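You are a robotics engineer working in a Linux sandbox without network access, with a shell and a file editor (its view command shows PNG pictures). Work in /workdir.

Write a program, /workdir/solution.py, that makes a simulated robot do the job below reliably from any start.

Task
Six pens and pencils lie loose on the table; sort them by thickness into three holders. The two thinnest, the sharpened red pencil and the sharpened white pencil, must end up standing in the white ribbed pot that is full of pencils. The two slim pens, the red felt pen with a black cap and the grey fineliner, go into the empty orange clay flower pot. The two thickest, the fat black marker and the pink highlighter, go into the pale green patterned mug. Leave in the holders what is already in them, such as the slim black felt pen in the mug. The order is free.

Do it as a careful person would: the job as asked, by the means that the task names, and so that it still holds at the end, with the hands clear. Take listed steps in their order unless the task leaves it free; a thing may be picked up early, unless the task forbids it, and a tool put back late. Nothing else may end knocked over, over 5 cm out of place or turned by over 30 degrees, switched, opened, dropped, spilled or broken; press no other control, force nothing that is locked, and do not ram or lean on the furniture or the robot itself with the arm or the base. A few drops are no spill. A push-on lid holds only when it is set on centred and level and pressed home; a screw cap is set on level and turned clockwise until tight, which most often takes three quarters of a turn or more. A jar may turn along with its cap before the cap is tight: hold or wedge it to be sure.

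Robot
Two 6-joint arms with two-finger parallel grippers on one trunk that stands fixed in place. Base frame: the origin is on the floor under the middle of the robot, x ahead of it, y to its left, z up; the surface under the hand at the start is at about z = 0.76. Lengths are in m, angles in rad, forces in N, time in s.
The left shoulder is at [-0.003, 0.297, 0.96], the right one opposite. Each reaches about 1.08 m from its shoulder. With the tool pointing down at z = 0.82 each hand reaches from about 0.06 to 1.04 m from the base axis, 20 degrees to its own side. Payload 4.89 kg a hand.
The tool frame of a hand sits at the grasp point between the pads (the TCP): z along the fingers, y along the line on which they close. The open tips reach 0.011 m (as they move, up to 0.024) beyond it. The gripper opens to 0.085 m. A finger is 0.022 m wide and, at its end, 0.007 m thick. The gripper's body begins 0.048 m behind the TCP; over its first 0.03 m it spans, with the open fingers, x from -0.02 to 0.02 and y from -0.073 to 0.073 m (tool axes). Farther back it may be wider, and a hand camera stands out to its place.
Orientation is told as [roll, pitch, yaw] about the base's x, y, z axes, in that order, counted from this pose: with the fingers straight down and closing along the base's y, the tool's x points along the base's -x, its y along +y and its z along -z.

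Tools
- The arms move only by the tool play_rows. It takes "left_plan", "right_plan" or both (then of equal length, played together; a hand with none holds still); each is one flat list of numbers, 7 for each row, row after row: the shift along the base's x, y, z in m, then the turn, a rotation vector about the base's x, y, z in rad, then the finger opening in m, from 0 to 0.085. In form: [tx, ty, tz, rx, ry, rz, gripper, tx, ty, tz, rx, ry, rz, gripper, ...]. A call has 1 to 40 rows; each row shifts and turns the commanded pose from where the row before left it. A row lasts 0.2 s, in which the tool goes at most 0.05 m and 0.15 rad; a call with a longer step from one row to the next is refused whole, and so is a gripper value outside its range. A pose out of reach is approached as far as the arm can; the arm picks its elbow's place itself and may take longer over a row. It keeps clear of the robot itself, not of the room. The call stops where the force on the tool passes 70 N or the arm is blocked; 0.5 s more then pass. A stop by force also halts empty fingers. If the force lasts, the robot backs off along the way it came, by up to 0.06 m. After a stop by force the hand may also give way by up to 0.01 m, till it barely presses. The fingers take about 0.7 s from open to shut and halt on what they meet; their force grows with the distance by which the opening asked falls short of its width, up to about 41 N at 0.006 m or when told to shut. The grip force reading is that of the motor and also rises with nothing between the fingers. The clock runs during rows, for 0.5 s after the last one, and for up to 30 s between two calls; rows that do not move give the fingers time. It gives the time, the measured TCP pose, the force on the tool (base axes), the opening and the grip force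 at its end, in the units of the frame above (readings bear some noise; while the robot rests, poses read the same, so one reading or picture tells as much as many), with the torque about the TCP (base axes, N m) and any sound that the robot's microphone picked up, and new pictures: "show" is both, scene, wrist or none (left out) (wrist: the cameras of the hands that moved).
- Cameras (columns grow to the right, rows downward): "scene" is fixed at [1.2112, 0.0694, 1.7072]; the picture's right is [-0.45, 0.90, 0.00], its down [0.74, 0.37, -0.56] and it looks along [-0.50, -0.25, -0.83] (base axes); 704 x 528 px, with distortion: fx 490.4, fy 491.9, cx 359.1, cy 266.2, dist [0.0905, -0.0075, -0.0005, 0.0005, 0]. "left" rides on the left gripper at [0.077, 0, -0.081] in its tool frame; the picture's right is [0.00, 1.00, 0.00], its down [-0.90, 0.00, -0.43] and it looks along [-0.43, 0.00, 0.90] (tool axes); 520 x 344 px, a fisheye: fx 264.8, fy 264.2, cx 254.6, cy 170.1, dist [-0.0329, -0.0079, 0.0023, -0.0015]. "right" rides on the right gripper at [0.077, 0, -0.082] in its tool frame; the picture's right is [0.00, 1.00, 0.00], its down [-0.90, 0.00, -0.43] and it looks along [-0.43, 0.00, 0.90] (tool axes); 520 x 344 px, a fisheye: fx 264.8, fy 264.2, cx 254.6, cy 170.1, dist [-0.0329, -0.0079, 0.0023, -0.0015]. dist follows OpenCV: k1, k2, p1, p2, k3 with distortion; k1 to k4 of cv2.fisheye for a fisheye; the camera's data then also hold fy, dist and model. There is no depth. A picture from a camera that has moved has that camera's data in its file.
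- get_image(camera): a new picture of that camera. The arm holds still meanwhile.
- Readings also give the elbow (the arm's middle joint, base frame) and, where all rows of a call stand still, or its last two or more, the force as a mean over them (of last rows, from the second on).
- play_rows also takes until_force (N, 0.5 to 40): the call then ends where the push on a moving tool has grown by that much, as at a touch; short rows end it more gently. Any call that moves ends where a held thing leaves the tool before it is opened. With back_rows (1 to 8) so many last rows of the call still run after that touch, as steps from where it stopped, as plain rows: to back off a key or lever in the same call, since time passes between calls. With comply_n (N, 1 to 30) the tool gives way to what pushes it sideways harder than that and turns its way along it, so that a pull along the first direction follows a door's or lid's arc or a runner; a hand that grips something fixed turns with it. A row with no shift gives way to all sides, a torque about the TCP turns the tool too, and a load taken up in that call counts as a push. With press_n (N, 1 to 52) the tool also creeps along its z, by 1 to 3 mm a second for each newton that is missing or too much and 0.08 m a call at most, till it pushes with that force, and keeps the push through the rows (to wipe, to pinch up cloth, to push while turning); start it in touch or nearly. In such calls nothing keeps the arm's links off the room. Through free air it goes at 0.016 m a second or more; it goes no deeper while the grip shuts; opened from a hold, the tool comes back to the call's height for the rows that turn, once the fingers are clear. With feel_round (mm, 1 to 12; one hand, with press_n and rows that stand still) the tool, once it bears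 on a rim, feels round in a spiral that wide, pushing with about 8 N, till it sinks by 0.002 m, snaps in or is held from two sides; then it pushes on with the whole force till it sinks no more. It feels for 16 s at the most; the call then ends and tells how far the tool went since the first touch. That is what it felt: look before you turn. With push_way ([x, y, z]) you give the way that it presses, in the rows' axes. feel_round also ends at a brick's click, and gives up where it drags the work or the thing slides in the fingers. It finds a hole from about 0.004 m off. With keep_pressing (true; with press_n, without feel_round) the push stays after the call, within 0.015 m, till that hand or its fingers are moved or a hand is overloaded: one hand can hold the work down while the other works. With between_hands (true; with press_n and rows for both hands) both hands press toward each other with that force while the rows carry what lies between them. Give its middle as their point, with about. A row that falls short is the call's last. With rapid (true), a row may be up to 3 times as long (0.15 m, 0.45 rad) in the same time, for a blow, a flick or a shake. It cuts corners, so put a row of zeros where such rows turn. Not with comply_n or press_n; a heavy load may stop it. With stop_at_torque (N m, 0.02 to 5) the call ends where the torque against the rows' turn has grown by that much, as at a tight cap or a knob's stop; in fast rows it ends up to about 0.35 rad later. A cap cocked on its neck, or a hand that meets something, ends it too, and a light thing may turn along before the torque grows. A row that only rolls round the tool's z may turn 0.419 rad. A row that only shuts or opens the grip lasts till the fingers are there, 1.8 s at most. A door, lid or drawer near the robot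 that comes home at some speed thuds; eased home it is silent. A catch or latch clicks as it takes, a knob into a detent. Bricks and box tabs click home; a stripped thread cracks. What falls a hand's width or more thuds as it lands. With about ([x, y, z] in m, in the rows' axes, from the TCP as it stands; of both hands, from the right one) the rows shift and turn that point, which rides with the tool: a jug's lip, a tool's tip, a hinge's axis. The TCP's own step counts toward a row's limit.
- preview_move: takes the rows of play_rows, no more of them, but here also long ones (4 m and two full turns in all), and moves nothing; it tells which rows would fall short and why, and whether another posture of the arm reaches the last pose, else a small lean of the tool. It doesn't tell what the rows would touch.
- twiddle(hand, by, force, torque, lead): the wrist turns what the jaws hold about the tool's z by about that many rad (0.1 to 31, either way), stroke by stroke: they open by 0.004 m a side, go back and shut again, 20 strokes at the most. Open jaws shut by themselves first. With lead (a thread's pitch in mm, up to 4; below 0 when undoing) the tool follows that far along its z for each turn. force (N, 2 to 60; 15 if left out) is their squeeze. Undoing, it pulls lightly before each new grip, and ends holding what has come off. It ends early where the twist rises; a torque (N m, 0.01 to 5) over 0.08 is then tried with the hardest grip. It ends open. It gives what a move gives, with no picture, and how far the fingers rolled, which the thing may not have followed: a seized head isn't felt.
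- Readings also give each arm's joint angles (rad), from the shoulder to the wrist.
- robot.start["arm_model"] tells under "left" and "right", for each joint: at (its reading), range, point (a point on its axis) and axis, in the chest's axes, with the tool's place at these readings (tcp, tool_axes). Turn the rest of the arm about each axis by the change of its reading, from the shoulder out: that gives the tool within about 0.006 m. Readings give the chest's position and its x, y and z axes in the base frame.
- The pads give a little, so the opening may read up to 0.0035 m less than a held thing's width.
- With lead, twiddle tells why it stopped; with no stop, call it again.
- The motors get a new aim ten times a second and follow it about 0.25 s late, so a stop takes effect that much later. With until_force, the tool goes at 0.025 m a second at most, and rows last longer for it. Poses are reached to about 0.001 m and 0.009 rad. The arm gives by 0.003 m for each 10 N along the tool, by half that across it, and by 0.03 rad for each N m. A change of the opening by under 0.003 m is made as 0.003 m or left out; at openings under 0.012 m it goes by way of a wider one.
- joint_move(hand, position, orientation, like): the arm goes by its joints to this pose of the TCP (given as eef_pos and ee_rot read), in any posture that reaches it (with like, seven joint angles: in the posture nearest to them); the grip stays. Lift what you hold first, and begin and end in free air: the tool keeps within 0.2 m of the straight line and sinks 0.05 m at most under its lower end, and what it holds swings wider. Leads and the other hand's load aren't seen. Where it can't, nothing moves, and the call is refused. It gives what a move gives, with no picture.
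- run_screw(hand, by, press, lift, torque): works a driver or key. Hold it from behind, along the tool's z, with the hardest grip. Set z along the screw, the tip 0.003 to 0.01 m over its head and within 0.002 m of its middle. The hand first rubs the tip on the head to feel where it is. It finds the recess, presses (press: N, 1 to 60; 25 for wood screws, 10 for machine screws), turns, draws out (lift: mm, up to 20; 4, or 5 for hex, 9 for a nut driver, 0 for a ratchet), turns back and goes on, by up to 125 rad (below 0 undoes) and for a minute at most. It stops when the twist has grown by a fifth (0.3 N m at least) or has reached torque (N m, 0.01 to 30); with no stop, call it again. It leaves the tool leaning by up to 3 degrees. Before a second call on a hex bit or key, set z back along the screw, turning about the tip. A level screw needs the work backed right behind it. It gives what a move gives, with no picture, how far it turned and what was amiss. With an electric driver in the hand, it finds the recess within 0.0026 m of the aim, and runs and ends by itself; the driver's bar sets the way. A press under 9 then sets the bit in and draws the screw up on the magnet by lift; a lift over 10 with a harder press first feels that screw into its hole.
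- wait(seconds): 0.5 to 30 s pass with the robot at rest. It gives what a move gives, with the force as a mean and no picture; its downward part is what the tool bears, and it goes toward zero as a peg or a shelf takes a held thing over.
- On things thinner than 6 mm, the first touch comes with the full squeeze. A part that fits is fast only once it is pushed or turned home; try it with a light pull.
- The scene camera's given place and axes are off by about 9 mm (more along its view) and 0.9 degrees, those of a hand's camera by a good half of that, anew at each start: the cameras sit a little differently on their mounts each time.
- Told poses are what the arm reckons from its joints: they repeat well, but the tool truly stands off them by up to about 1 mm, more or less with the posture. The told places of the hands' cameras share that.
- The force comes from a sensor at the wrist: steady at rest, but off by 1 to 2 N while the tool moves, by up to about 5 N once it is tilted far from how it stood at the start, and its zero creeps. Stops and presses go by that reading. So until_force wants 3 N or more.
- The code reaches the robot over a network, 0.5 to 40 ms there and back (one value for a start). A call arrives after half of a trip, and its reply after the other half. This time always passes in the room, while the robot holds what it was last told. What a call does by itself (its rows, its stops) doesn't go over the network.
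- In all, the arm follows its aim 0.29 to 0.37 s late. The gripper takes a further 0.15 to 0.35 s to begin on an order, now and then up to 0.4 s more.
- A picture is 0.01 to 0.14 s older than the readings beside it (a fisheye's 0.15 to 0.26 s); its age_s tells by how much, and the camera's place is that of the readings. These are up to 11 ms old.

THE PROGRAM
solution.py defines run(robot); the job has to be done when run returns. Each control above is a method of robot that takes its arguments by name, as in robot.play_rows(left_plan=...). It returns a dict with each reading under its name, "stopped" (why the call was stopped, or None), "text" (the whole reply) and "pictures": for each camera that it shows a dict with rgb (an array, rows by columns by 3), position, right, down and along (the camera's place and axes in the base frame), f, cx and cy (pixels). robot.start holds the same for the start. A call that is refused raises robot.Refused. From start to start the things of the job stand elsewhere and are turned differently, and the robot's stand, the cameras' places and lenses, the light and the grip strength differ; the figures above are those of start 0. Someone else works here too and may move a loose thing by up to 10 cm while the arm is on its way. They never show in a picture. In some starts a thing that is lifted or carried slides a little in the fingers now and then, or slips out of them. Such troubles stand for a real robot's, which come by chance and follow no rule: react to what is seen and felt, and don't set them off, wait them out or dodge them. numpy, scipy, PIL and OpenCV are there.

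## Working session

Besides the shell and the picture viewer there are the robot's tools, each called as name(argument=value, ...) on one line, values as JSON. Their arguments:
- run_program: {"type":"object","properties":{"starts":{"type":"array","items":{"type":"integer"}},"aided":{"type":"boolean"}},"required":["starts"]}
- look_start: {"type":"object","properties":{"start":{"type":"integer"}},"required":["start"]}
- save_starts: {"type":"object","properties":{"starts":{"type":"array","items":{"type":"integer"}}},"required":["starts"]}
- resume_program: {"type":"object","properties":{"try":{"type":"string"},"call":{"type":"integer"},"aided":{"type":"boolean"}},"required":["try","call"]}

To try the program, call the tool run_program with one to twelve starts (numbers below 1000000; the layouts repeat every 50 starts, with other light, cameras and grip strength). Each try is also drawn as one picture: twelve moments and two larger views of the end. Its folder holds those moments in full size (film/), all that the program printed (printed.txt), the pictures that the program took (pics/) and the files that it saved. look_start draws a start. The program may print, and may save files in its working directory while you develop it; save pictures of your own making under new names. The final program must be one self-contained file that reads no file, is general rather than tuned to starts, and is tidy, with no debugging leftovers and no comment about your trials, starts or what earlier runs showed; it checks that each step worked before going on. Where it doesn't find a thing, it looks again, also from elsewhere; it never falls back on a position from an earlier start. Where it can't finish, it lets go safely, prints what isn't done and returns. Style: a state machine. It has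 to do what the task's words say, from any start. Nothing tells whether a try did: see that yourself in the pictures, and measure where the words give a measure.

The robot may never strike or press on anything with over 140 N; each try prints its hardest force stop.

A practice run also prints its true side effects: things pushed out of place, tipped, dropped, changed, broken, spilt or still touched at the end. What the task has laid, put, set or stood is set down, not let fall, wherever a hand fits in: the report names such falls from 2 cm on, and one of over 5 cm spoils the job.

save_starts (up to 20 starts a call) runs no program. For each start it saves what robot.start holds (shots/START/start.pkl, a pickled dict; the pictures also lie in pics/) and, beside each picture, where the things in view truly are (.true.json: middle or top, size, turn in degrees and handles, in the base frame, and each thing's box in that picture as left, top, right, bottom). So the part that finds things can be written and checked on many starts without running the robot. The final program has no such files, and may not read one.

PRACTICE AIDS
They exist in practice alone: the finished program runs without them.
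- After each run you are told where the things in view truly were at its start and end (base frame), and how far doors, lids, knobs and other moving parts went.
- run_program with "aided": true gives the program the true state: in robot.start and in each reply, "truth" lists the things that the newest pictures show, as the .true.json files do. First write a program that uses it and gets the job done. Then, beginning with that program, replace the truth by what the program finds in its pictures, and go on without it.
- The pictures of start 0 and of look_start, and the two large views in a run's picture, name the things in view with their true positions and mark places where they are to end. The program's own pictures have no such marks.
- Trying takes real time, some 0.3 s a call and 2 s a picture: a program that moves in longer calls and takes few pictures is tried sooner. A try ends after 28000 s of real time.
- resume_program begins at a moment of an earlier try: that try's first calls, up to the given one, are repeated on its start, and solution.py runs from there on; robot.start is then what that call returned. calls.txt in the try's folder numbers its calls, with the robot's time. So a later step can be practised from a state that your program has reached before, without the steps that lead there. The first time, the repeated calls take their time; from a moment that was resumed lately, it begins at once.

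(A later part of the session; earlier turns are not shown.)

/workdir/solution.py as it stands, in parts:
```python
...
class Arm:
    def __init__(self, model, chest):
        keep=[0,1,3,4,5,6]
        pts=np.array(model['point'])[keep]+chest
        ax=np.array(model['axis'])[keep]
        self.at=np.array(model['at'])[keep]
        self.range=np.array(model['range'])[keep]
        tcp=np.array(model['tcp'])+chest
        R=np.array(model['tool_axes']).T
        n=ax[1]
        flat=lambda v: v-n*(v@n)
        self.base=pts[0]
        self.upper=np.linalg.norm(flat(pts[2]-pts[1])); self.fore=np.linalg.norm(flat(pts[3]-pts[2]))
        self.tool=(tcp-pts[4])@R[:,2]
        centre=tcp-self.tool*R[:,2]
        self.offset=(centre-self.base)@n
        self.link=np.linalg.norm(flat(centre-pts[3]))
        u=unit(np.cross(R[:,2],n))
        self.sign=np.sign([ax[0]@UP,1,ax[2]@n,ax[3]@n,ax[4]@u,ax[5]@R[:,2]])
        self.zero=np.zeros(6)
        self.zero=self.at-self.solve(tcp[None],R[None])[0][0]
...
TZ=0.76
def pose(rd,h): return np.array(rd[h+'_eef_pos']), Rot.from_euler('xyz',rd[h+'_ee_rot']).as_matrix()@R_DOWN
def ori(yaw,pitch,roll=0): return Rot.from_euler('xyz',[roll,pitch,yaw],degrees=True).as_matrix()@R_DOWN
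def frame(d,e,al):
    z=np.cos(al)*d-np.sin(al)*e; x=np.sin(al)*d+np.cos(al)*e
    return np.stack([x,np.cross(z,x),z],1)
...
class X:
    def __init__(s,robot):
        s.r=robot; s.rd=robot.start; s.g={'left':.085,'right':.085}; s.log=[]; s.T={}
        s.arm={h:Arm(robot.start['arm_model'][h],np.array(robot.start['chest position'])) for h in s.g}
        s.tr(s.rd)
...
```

View /workdir/v/a.png

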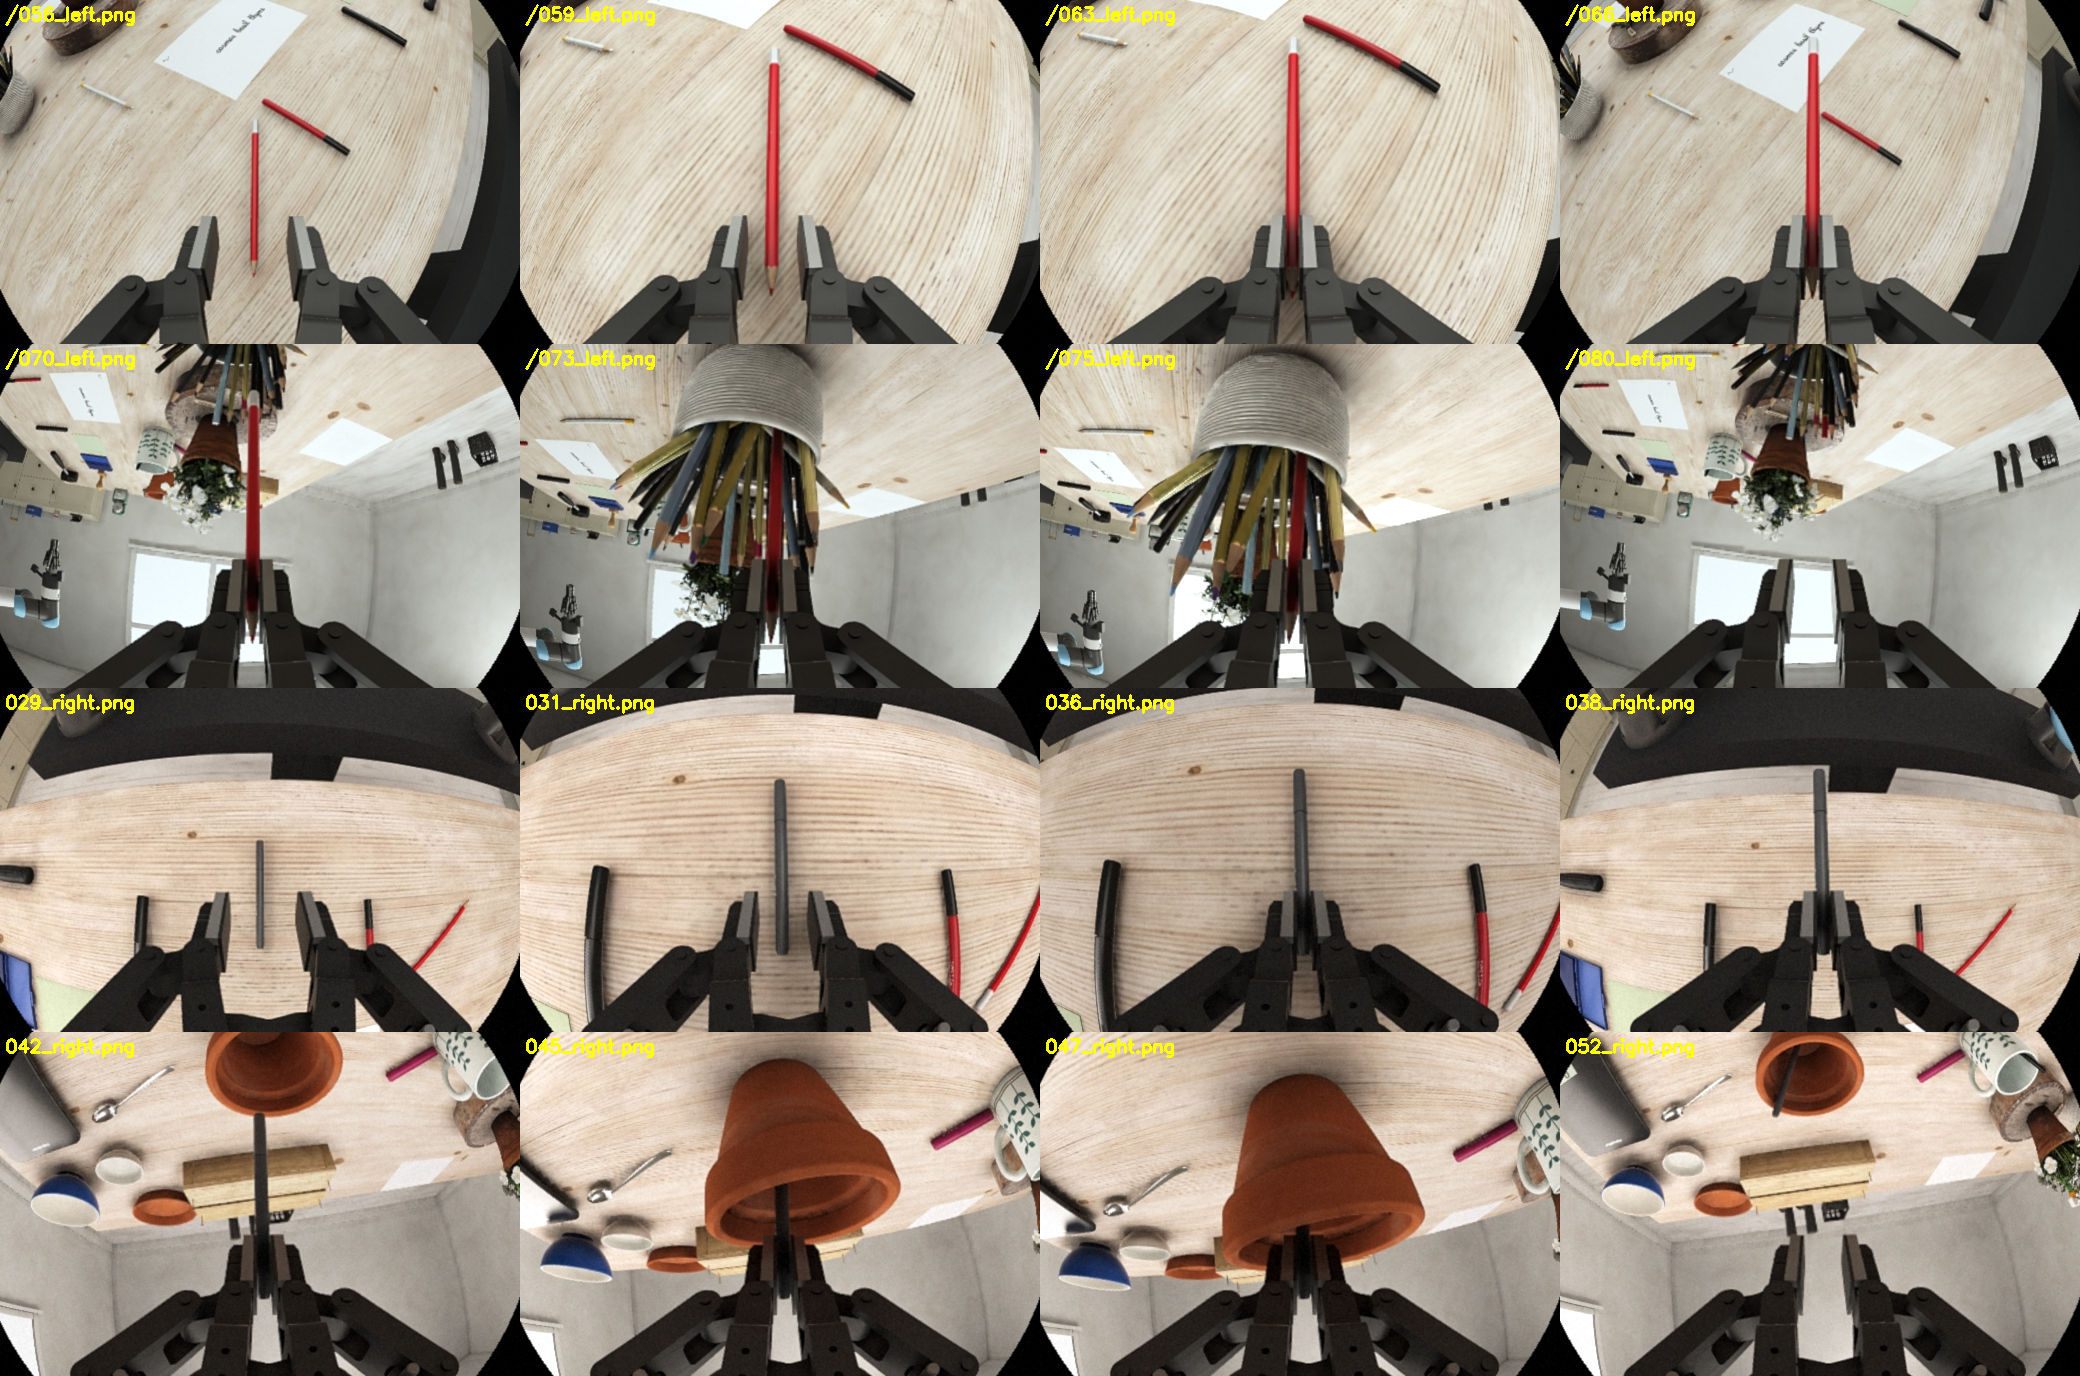

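```bash
cd /workdir; cat > src/a_base.py <<'E'
"""Sort six loose pens and pencils into three holders.

Each pen is pinched near one end with the hand leaning along it, so that a quarter turn of the
wrist stands it upright. It is then lowered along a free line in its holder until it touches the
floor, and let go. Everything is found in the pictures; run() steps through the states of Job.
"""
from dataclasses import dataclass, field
from itertools import product

import cv2
import numpy as np
from scipy import ndimage
from scipy.optimize import least_squares
from scipy.spatial.transform import Rotation

TABLE_Z = 0.76
UP = np.array([0.0, 0.0, 1.0])
FINGERS_DOWN = np.diag([-1.0, 1.0, -1.0])
SIDE = {"left": 1.0, "right": -1.0}
OTHER = {"left": "right", "right": "left"}
WIDE_OPEN = 0.085


# ---------------------------------------------------------------------------------- geometry

def unit(v):
    v = np.asarray(v, float)
    return v / np.maximum(np.linalg.norm(v, axis=-1, keepdims=True), 1e-12)


def dot(a, b):
    return np.sum(a * b, axis=-1)


def wrap(angle):
    return (angle + np.pi) % (2 * np.pi) - np.pi


def ramp(value, low, high):
    """0 at low, 1 at high, linear in between; low may lie above high."""
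    return np.clip((value - low) / (high - low), 0.0, 1.0)


def heading(angle):
    angle = np.asarray(angle, float)
    return np.stack([np.cos(angle), np.sin(angle), np.zeros_like(angle)], -1)


def leaning(azimuth, tilt):
    """Unit vector that is tilted from straight up toward an azimuth."""
    tilt = np.asarray(tilt, float)[..., None]
    return heading(azimuth) * np.sin(tilt) + UP * np.cos(tilt)


def on_table(xy, height=0.0):
    xy = np.asarray(xy, float)[..., :2]
    return np.concatenate([xy, np.broadcast_to(TABLE_Z + height, xy.shape[:-1])[..., None]], -1)


def grid(xs, ys):
    return np.stack(np.meshgrid(xs, ys, indexing="ij"), -1)


@dataclass
class Pose:
    """Place and axes of a tool; both may carry a leading dimension of several poses."""
    p: np.ndarray
    R: np.ndarray

    @staticmethod
    def of(position, euler):
        return Pose(np.array(position, float), Rotation.from_euler("xyz", euler).as_matrix() @ FINGERS_DOWN)

    @staticmethod
    def stack(poses):
        return Pose(np.array([q.p for q in poses]), np.array([q.R for q in poses]))

    def __getitem__(self, index):
        return Pose(self.p[index], self.R[index])

    def shifted(self, by):
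        p = self.p + by
        return Pose(p, np.broadcast_to(self.R, p.shape[:-1] + (3, 3)))

    def carry(self, points):
        """Points of the tool frame, in the base frame."""
        return self.p[..., None, :] + points @ np.swapaxes(self.R, -1, -2)

    def tilt_and_twist(self):
        axis = np.cross(-UP, self.R[:, 2])
        tilt = unit(axis) * np.arctan2(np.linalg.norm(axis), -self.R[2, 2])
        level = Rotation.from_rotvec(-tilt).as_matrix() @ self.R @ FINGERS_DOWN
        return tilt, np.arctan2(level[1, 0], level[0, 0])


E
cat > src/b_arm.py <<'E'
# ---------------------------------------------------------------------------------- the arms

FINGERTIP_CORNER = np.array([-0.011, 0.0, 0.024])
LENS = np.array([0.077, 0.0, -0.081])


def hand_balls(opening):
    """The hand as balls in the tool frame: rows of x, y, z and radius."""
    half = opening / 2
    finger = [(x, half + 0.005, z, 0.005) for x in (-0.007, 0.007) for z in (0.019, 0.008)]
    finger += [(x, half + 0.009, z, 0.008) for x in (-0.005, 0.005) for z in (0.004, -0.008)]
    finger += [(0.0, half + 0.012, -0.024, 0.015), (0.0, half + 0.026, -0.036, 0.014),
               (0.0, 0.6 * half + 0.037, -0.056, 0.016), (0.0, 0.056, -0.080, 0.018),
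               (0.0, 0.5 * half + 0.010, -0.056, 0.020), (0.0, 0.042, -0.098, 0.024)]
    finger = np.array(finger)
    body = [(0.0, 0.0, z, 0.041) for z in (-0.108, -0.14, -0.175, -0.21)]
    camera = [(0.084, 0.0, -0.094, 0.028), (0.052, 0.0, -0.112, 0.022)]
    return np.vstack([finger, finger * [1, -1, 1, 1], body, camera])


class Arm:
    """Closed-form kinematics of one arm, in the posture family that it starts in."""

    def __init__(self, model, chest):
        joints = [0, 1, 3, 4, 5, 6]
        points = np.array(model["point"])[joints] + chest
        axes = np.array(model["axis"])[joints]
        tool = Pose(np.array(model["tcp"]) + chest, np.array(model["tool_axes"]).T)
        normal, along = axes[1], tool.R[:, 2]

        def in_plane(v):
            return np.linalg.norm(v - normal * (v @ normal))

        self.limits = np.array(model["range"])[joints]
        self.base = points[0]
        self.upper, self.fore = in_plane(points[2] - points[1]), in_plane(points[3] - points[2])
        self.hand = (tool.p - points[4]) @ along
        wrist = tool.p - self.hand * along
        self.offset, self.link = (wrist - self.base) @ normal, in_plane(wrist - points[3])
        self.signs = np.sign([axes[0] @ UP, 1.0, axes[2] @ normal, axes[3] @ normal,
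                              axes[4] @ np.cross(along, normal), axes[5] @ along])
        self.zero = np.zeros(6)
        self.zero = np.array(model["at"])[joints] - self.solve(Pose.stack([tool]))[0][0]

    def solve(self, poses):
        """For each pose: joint angles, the slack to the nearest limit (rad) and balls round the links."""
        along = poses.R[:, :, 2]
        wrist = poses.p - self.hand * along
        out = wrist - self.base
        swing = np.arctan2(out[:, 1], out[:, 0])
        swing -= np.arcsin(np.clip(self.offset / np.hypot(out[:, 0], out[:, 1]), -1, 1))
        ahead = heading(swing)
        normal = np.cross(UP, ahead)
        link = unit(np.cross(along, normal))
        knuckle = wrist - self.link * link
        fore_end = knuckle - self.offset * normal
        reach, rise = dot(fore_end - self.base, ahead), fore_end[:, 2] - self.base[2]
        bend = (reach ** 2 + rise ** 2 - self.upper ** 2 - self.fore ** 2) / (2 * self.upper * self.fore)
        elbow = np.arccos(np.clip(bend, -1, 1))
        shoulder = np.arctan2(reach, rise) - np.arctan2(self.fore * np.sin(elbow),
                                                        self.upper + self.fore * np.cos(elbow))
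        pitch = np.arctan2(-link[:, 2], dot(link, ahead))
        sideways = np.arcsin(np.clip(dot(along, normal), -1, 1))
        roll = np.arctan2(dot(poses.R[:, :, 1], link), -dot(poses.R[:, :, 0], link))
        angles = self.zero + self.signs * np.stack(
            [swing, shoulder, elbow, pitch - shoulder - elbow, sideways, roll], 1)
        slack = np.minimum(angles - self.limits[:, 0], self.limits[:, 1] - angles).min(1)
        slack = np.minimum.reduce([slack, elbow - 0.22, 1.25 - np.abs(sideways)])
        elbow_at = self.base + self.upper * leaning(swing, shoulder)
        centres = [wrist, wrist - 0.03 * along, (wrist + knuckle) / 2, knuckle, knuckle - 0.03 * link,
                   (knuckle + fore_end) / 2]
        centres += [fore_end + share * (elbow_at - fore_end) for share in (0.0, 0.2, 0.4, 0.7, 1.0)]
        return angles, slack, np.stack(centres, 1)

    def line(self, start, end, shares):
        """Poses along a straight move; the hand twists the way round that its last joint allows."""
        (tilt0, twist0), (tilt1, twist1) = start.tilt_and_twist(), end.tilt_and_twist()
        change = np.diff(self.solve(Pose.stack([start, end]))[0], axis=0)[0] * self.signs
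        twist = change[0] - change[5]
        twist += wrap(twist1 - twist0 - twist)
        s = np.asarray(shares)[:, None]
        turn = Rotation.from_rotvec(tilt0 + s * (tilt1 - tilt0)) * Rotation.from_rotvec((twist0 + s * twist) * UP)
        return Pose(start.p + s * (end.p - start.p), turn.as_matrix() @ FINGERS_DOWN)

    def steps(self, start, end, stride, turn=0.14):
        """The same line cut into steps of at most that length and turn, the start included."""
        probe = self.line(start, end, np.linspace(0, 1, 9))
        count = max(np.linalg.norm(end.p - start.p) / stride,
                    8 * np.linalg.norm(turns_between(probe), axis=1).max() / turn)
        return self.line(start, end, np.linspace(0, 1, int(count) + 2))


def turns_between(poses):
    return Rotation.from_matrix(poses.R[1:] @ np.swapaxes(poses.R[:-1], 1, 2)).as_rotvec()


LINK_RADIUS = 0.055


def column_gap(points, radii, columns):
    """Gap of balls to the nearest of some upright cylinders, given as x, y, radius and top."""
    gap = np.full(points.shape[:-1], 1.0)
    for x, y, radius, top in columns:
        side, above = np.hypot(points[..., 0] - x, points[..., 1] - y) - radius, points[..., 2] - top
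        outside = np.hypot(np.maximum(side, 0), np.maximum(above, 0))
        gap = np.minimum(gap, outside + np.minimum(np.maximum(side, above), 0) - radii)
    return gap


class Blocked(Exception):
    """A move has no free way, or did not arrive."""


class Body:
    """Moves the robot and keeps its latest readings."""

    def __init__(self, robot):
        self.robot = robot
        self.reading = robot.start
        chest = np.array(robot.start["chest position"])
        self.arms = {hand: Arm(robot.start["arm_model"][hand], chest) for hand in SIDE}
        self.opening = {hand: WIDE_OPEN for hand in SIDE}
        self.load = {hand: np.zeros((0, 4)) for hand in SIDE}
        self.own_columns = [(*arm.base[:2], 0.09, arm.base[2] + 0.07) for arm in self.arms.values()]
        self.own_columns.append((chest[0], chest[1], 0.06, 2.0))

    def pose(self, hand):
        return Pose.of(self.reading[hand + "_eef_pos"], self.reading[hand + "_ee_rot"])

    def width(self, hand):
        return self.reading[hand + "_width"]

    def balls(self, hand, poses, opening=None, load=None):
        """Centres and radii of hand, load and links at the poses, and the joints' slack."""
        opening = self.width(hand) if opening is None else opening
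        shape = np.vstack([hand_balls(opening), self.load[hand] if load is None else load])
        _, slack, links = self.arms[hand].solve(poses)
        centres = np.concatenate([poses.carry(shape[:, :3]), links], 1)
        return centres, np.r_[shape[:, 3], np.full(links.shape[1], LINK_RADIUS)], slack

    def clearance(self, hand, poses, columns, opening=None, load=None, table=True):
        """The smallest gap to the room at each pose; -1 where the arm does not reach it."""
        centres, radii, slack = self.balls(hand, poses, opening, load)
        gap = column_gap(centres, radii, columns).min(1)
        gap = np.minimum(gap, column_gap(centres[:, :-4], radii[:-4], self.own_columns).min(1))
        if table:
            gap = np.minimum(gap, (centres[..., 2] - radii).min(1) - TABLE_Z)
        return np.where(slack > 0.015, gap, -1.0)

    def gap_to_other_arm(self, hand, poses):
        centres, radii, _ = self.balls(hand, poses)
        others, other_radii, _ = self.balls(OTHER[hand], Pose.stack([self.pose(OTHER[hand])]))
        apart = np.linalg.norm(centres[:, ::3, None] - others[0, ::2], axis=-1)
        return (apart - radii[::3, None] - other_radii[::2]).min((1, 2)) - 0.04

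    def route(self, hand, goal, columns):
        """Corners of the shortest of a few ways to the goal that stays clear; None if there is none."""
        arm, start = self.arms[hand], self.pose(hand)
        ends = self.clearance(hand, Pose.stack([start, goal]), columns)
        if ends[1] < -0.5:
            return None
        home = arm.base + 0.45 * unit((start.p + goal.p) / 2 * [1, 1, 0] - arm.base * [1, 1, 0])
        ways = [[goal]]
        for rise in (0.0, 0.05, 0.1, 0.16, 0.24):
            level = max(start.p[2], goal.p[2]) + rise
            first, last = (q.shifted(UP * (level - q.p[2])) for q in (start, goal))
            inner = [Pose(np.r_[home[:2], level], q.R) for q in (start, goal)]
            ways += [[first, goal], [last, goal], [first, last, goal], [inner[1], goal], [inner[0], goal],
                     [first, inner[1], last, goal], [first, *inner, last, goal], [*inner, goal]]
        ways.sort(key=lambda way: sum(np.linalg.norm(b.p - a.p) + 0.02 for a, b in zip([start] + way, way)))
        for margin, way in product((0.04, 0.015), ways):
            legs = [arm.steps(a, b, 0.025, 0.1) for a, b in zip([start] + way, way)]
            poses = Pose(np.concatenate([leg.p for leg in legs]), np.concatenate([leg.R for leg in legs]))
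            gone = np.cumsum(np.r_[0, np.linalg.norm(np.diff(poses.p, axis=0), axis=1)])
            wanted = np.minimum.reduce([np.full(len(gone), margin), ends[0] - 0.003 + 0.3 * gone,
                                        ends[1] - 0.003 + 0.3 * (gone[-1] - gone)])
            if (self.clearance(hand, poses, columns) >= wanted).all() \
                    and (self.gap_to_other_arm(hand, poses[1:]) > 0).all():
                return way
        return None

    def rows(self, hand, way, stride):
        legs = [self.arms[hand].steps(a, b, stride) for a, b in zip([self.pose(hand)] + way, way)]
        return np.vstack([np.c_[np.diff(leg.p, axis=0), turns_between(leg)] for leg in legs])

    def play(self, hand, rows, **options):
        """Plays rows of shifts and turns; tells whether all of them ran."""
        rows = np.c_[rows, np.full(len(rows), self.opening[hand])]
        for part in np.array_split(rows, -(-len(rows) // 40)):
            self.reading = self.robot.play_rows(**{hand + "_plan": part.ravel().tolist()}, **options)
            if self.reading["stopped"]:
                return False
        return True

    def move(self, hand, way, stride=0.045):
        """Goes through the poses and comes to rest at the last one."""
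        ran = self.play(hand, np.vstack([self.rows(hand, way, stride), np.zeros((1, 6))]))
        here = self.pose(hand)
        turn = np.linalg.norm(turns_between(Pose.stack([here, way[-1]])))
        if not ran or np.linalg.norm(here.p - way[-1].p) > 0.012 or turn > 0.08:
            raise Blocked(self.reading["stopped"] or "the arm fell short")

    def travel(self, hand, goal, columns, stride=0.045):
        way = self.route(hand, goal, columns)
        if way is None:
            raise Blocked("no free way")
        self.move(hand, way, stride)

    def feel(self, hand, goal, stride, force=3.0):
        """Creeps toward a pose; tells whether something stopped it."""
        return not self.play(hand, self.rows(hand, [goal], stride), until_force=force)

    def set_fingers(self, hand, opening):
        self.opening[hand] = float(np.clip(opening, 0.0, WIDE_OPEN))
        self.play(hand, np.zeros((1, 6)))


E
cat > src/collect.py <<'E'
import pickle
def view_poses(target, out, distance, rolls, row_angle=np.radians(13)):
    ray=-unit(out)
    a=unit(np.cross(ray,[0,1,0.])); b=np.cross(ray,a)
    side=np.cos(rolls)[:,None]*a+np.sin(rolls)[:,None]*b
    z=np.cos(row_angle)*ray+np.sin(row_angle)*side
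    x=np.cos(row_angle)*side-np.sin(row_angle)*ray
    R=np.stack([x,np.cross(z,x),z],-1)
    return Pose(target-ray*distance-R@LENS,R)
def pinch(d,e,al):
    z=np.cos(al)*d-np.sin(al)*e; x=np.sin(al)*d+np.cos(al)*e
    return np.stack([x,np.cross(z,x),z],-1)
def run(robot):
    B=Body(robot); log=[]; T={}
    def tr(rd):
        for t in rd['truth']: T[t['name']]=t
    tr(robot.start)
    def snap(h,tag):
        rd=robot.get_image(camera=h); tr(rd)
        log.append(dict(tag=tag,hand=h,pic=rd['pictures'][h],pose=(B.pose(h).p,B.pose(h).R) if h!='scene' else None,width=B.width(h) if h!='scene' else None,truth=dict(T)))
    for h in ['scene','left','right']:
        log.append(dict(tag='start',hand=h,pic=robot.start['pictures'][h],pose=(B.pose(h).p,B.pose(h).R) if h!='scene' else None,width=0.085,truth=dict(T)))
    try:
        S={'left':[(0.70,0.20,20,0),(0.70,0.48,-20,0),(0.42,0.22,0,18),(0.40,0.52,0,18)],
           'right':[(0.72,-0.45,20,0),(0.74,-0.18,-20,0),(0.42,-0.10,0,18),(0.40,-0.42,0,18)]}
        for h in S:
            for x,y,yaw,pitch in S[h]:
                B.travel(h,Pose.of([x,y,1.08],np.radians([0,pitch,yaw])),[]); snap(h,'survey')
        snap('scene','scene')
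        def mug():
            t=T['mug with a seedling pattern']; return np.array(t['centre'][:2])-0.018*heading(np.radians(t['yaw']))[:2]
        st=np.array(T['round wooden stand']['centre'][:2])
        H=lambda: {'mug':mug(),'clay':np.array(T['new clay pot']['centre'][:2]),'pot':st+[-0.036,0.241]}
        cols=lambda: [(*H()['mug'],0.085,0.89),(*H()['clay'],0.058,0.86),(*H()['pot'],0.1,0.935),(*st,0.125,1.03)]
        al=np.radians(45)
        for h,holders,pens in [('left',['pot'],['pencil with a red lead','pencil with a white lead']),('right',['mug','clay'],['highlighter','marker','fineliner','felt pen'])]:
            B.opening[h]=0.035
            for name in holders:
                for k in range(3):
                    c=H()[name]; toward=np.arctan2(*(B.arms[h].base[:2]-c)[::-1])
                    for tilt,az in [[(22,0)],[(18,110),(22,70),(28,45)],[(18,-110),(22,-70),(28,-45)]][k]:
                        P=view_poses(on_table(c,0.07),leaning(toward+np.radians(az),np.radians(tilt)),0.26,np.radians(np.arange(0,360,15.)))
                        ok=B.clearance(h,P,cols())>0.025
                        if ok.any():
                            q=B.arms[h].solve(P)[0]; q0=B.arms[h].solve(Pose.stack([B.pose(h)]))[0]
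                            i=np.argmin(np.abs(q-q0).sum(1)+100*~ok)
                            try: B.travel(h,P[i],cols()); snap(h,name)
                            except Blocked as e: print('blocked',name,e)
                            break
                    else: print('no view',name,k)
            for name in pens:
                t=T[name]; L={'pencil with a red lead':.176,'pencil with a white lead':.133,'highlighter':.094,'marker':.126,'fineliner':.12,'felt pen':.12}[name]
                if 'pencil' in name: a=heading(np.radians(t['yaw'])); c=np.array(t['centre'])
                else: a=heading(np.radians(t['yaw']+90)); c=np.array(t['centre'])-a*(L-t['size'][2])/2
                C=[]
                for d in (-a,a):
                    R=pinch(d,UP,al); C.append(Pose(on_table(c-d*(L/2-0.02),0.13)-R@FINGERTIP_CORNER,R))
                C=Pose.stack(C); cl=B.clearance(h,C.shifted(-0.12*UP),cols(),table=False)
                i=0 if cl[0]>0.02 else int(np.argmax(cl))
                try: B.travel(h,C[i],cols()); snap(h,'pre:'+name)
                except Blocked as e: print('blocked',name,e,cl)
            if h=='left': B.travel(h,Pose.of([0.35,0.6,1.1],[0,0,0]),cols())
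    finally:
        pickle.dump(log,open('log.pkl','wb'))
E
cat src/a_base.py src/b_arm.py src/collect.py > solution.py
```

```text
(no output)
```

run_program(starts=[4,11], aided=true)

```text
start 4: the program ran to its end; ended at 74 s after 48 calls; force stops 0; side effects: none; picture: runs/006_start4/film.png
truly, at the start (base frame, m): pencil with a red lead middle [0.458, 0.218, 0.764], turned -102.0 degrees; pencil pot top [0.849, 0.288, 0.767], turned -90.0 degrees; round wooden stand middle [0.885, 0.047, 0.787], turned -90.0 degrees; pencil with a white lead middle [0.38, 0.325, 0.763], turned 95.0 degrees; marker middle [0.414, -0.2, 0.767], turned -90.0 degrees; mug with a seedling pattern middle [0.808, -0.159, 0.809], turned 23.0 degrees; highlighter middle [0.394, -0.33, 0.768], turned -90.0 degrees; felt pen middle [0.405, 0.05, 0.765], turned -90.0 degrees; new clay pot middle [0.757, -0.327, 0.81], turned 47.0 degrees; fineliner middle [0.335, -0.07, 0.764], turned -90.0 degrees; pencil with a black lead middle [0.812, 0.268, 0.834], turned 9.0 degrees; pencil with a sky blue lead middle [0.82, 0.324, 0.843], turned 131.0 degrees; pencil with a violet lead middle [0.827, 0.328, 0.842], turned 112.0 degrees; pencil with a dark grey lead middle [0.814, 0.277, 0.825], turned 13.0 degrees; hb graphite pencil middle [0.825, 0.25, 0.839], turned -130.0 degrees; pencil with a light blue lead middle [0.822, 0.307, 0.827], turned 167.0 degrees
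truly, at the end (base frame, m): pencil with a red lead middle [0.458, 0.218, 0.764], turned -102.0 degrees; pencil pot top [0.849, 0.288, 0.767], turned -90.0 degrees; round wooden stand middle [0.885, 0.047, 0.787], turned -90.0 degrees; pencil with a white lead middle [0.38, 0.325, 0.763], turned 95.0 degrees; marker middle [0.414, -0.2, 0.767], turned -90.0 degrees; mug with a seedling pattern middle [0.808, -0.159, 0.809], turned 23.0 degrees; highlighter middle [0.394, -0.33, 0.768], turned -90.0 degrees; felt pen middle [0.405, 0.05, 0.765], turned -90.0 degrees; new clay pot middle [0.757, -0.327, 0.81], turned 47.0 degrees; fineliner middle [0.335, -0.07, 0.764], turned -90.0 degrees; felt pen cap middle [0.357, 0.05, 0.765], turned -90.0 degrees; scribbled paper sheet middle [0.569, -0.034, 0.76], its own corners [[0.489, 0.066, 0.76], [0.501, -0.143, 0.76], [0.649, -0.135, 0.76], [0.637, 0.075, 0.76]], 100% lying open; fineliner cap middle [0.287, -0.07, 0.764], turned -90.0 degrees; marker cap middle [0.363, -0.2, 0.768], turned -90.0 degrees; claw hammer middle [0.351, 0.775, 0.773], turned -90.0 degrees; lowest front viola flower middle [0.818, 0.031, 0.958], turned -90.0 degrees
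truly, parts that move: ink pad lid turns from 0 (shut) to 180 (open) degrees: 180 at the start, 180 to 180 on the way, 180 at the end

start 11: the program ran to its end; ended at 77 s after 48 calls; force stops 0; side effects: none; picture: runs/006_start11/film.png
truly, at the start (base frame, m): pencil with a red lead middle [0.402, 0.225, 0.764], turned -66.0 degrees; pencil pot top [0.849, 0.338, 0.767], turned -90.0 degrees; round wooden stand middle [0.885, 0.097, 0.787], turned -90.0 degrees; pencil with a white lead middle [0.279, 0.187, 0.763], turned -139.0 degrees; marker middle [0.414, -0.15, 0.767], turned -90.0 degrees; mug with a seedling pattern middle [0.821, -0.118, 0.809], turned -143.0 degrees; highlighter middle [0.394, -0.28, 0.768], turned -90.0 degrees; felt pen middle [0.405, 0.1, 0.765], turned -90.0 degrees; new clay pot middle [0.74, -0.309, 0.81], turned -49.0 degrees; fineliner middle [0.335, -0.02, 0.764], turned -90.0 degrees; mount board card middle [0.515, -0.26, 0.761], turned -87.0 degrees; marker cap middle [0.363, -0.15, 0.768], turned -90.0 degrees; highlighter cap middle [0.359, -0.28, 0.768], turned -90.0 degrees; front left viola flower middle [0.829, 0.102, 0.978], turned -90.0 degrees; scribbled paper sheet middle [0.569, 0.016, 0.76], its own corners [[0.489, 0.116, 0.76], [0.501, -0.093, 0.76], [0.649, -0.085, 0.76], [0.637, 0.125, 0.76]], 100% lying open; ink pad lid middle [0.505, -0.383, 0.762], turned to 180.0 degrees (shut 0.0, open 180.0)
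truly, at the end (base frame, m): pencil with a red lead middle [0.402, 0.225, 0.764], turned -66.0 degrees; pencil pot top [0.849, 0.338, 0.767], turned -90.0 degrees; round wooden stand middle [0.885, 0.097, 0.787], turned -90.0 degrees; pencil with a white lead middle [0.279, 0.187, 0.763], turned -139.0 degrees; marker middle [0.414, -0.15, 0.767], turned -90.0 degrees; mug with a seedling pattern middle [0.821, -0.118, 0.809], turned -143.0 degrees; highlighter middle [0.394, -0.28, 0.768], turned -90.0 degrees; felt pen middle [0.405, 0.1, 0.765], turned -90.0 degrees; new clay pot middle [0.74, -0.309, 0.81], turned -49.0 degrees; fineliner middle [0.335, -0.02, 0.764], turned -90.0 degrees; felt pen cap middle [0.357, 0.1, 0.765], turned -90.0 degrees; scribbled paper sheet middle [0.569, 0.016, 0.76], its own corners [[0.489, 0.116, 0.76], [0.501, -0.093, 0.76], [0.649, -0.085, 0.76], [0.637, 0.125, 0.76]], 100% lying open; fineliner cap middle [0.287, -0.02, 0.764], turned -90.0 degrees; marker cap middle [0.363, -0.15, 0.768], turned -90.0 degrees; claw hammer middle [0.351, 0.825, 0.773], turned -90.0 degrees; lowest front viola flower middle [0.818, 0.081, 0.958], turned -90.0 degrees
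truly, parts that move: ink pad lid turns from 0 (shut) to 180 (open) degrees: 180 at the start, 180 to 180 on the way, 180 at the end; front left nail slides from 0 (shut) to 20 (open) mm: 0 at the start, 0 to 0 on the way, 0 at the end
```

```bash
cd /workdir; for d in $(ls -d runs/* | tail -2); do cat $d/printed.txt; done
```

```text
(no output)
```

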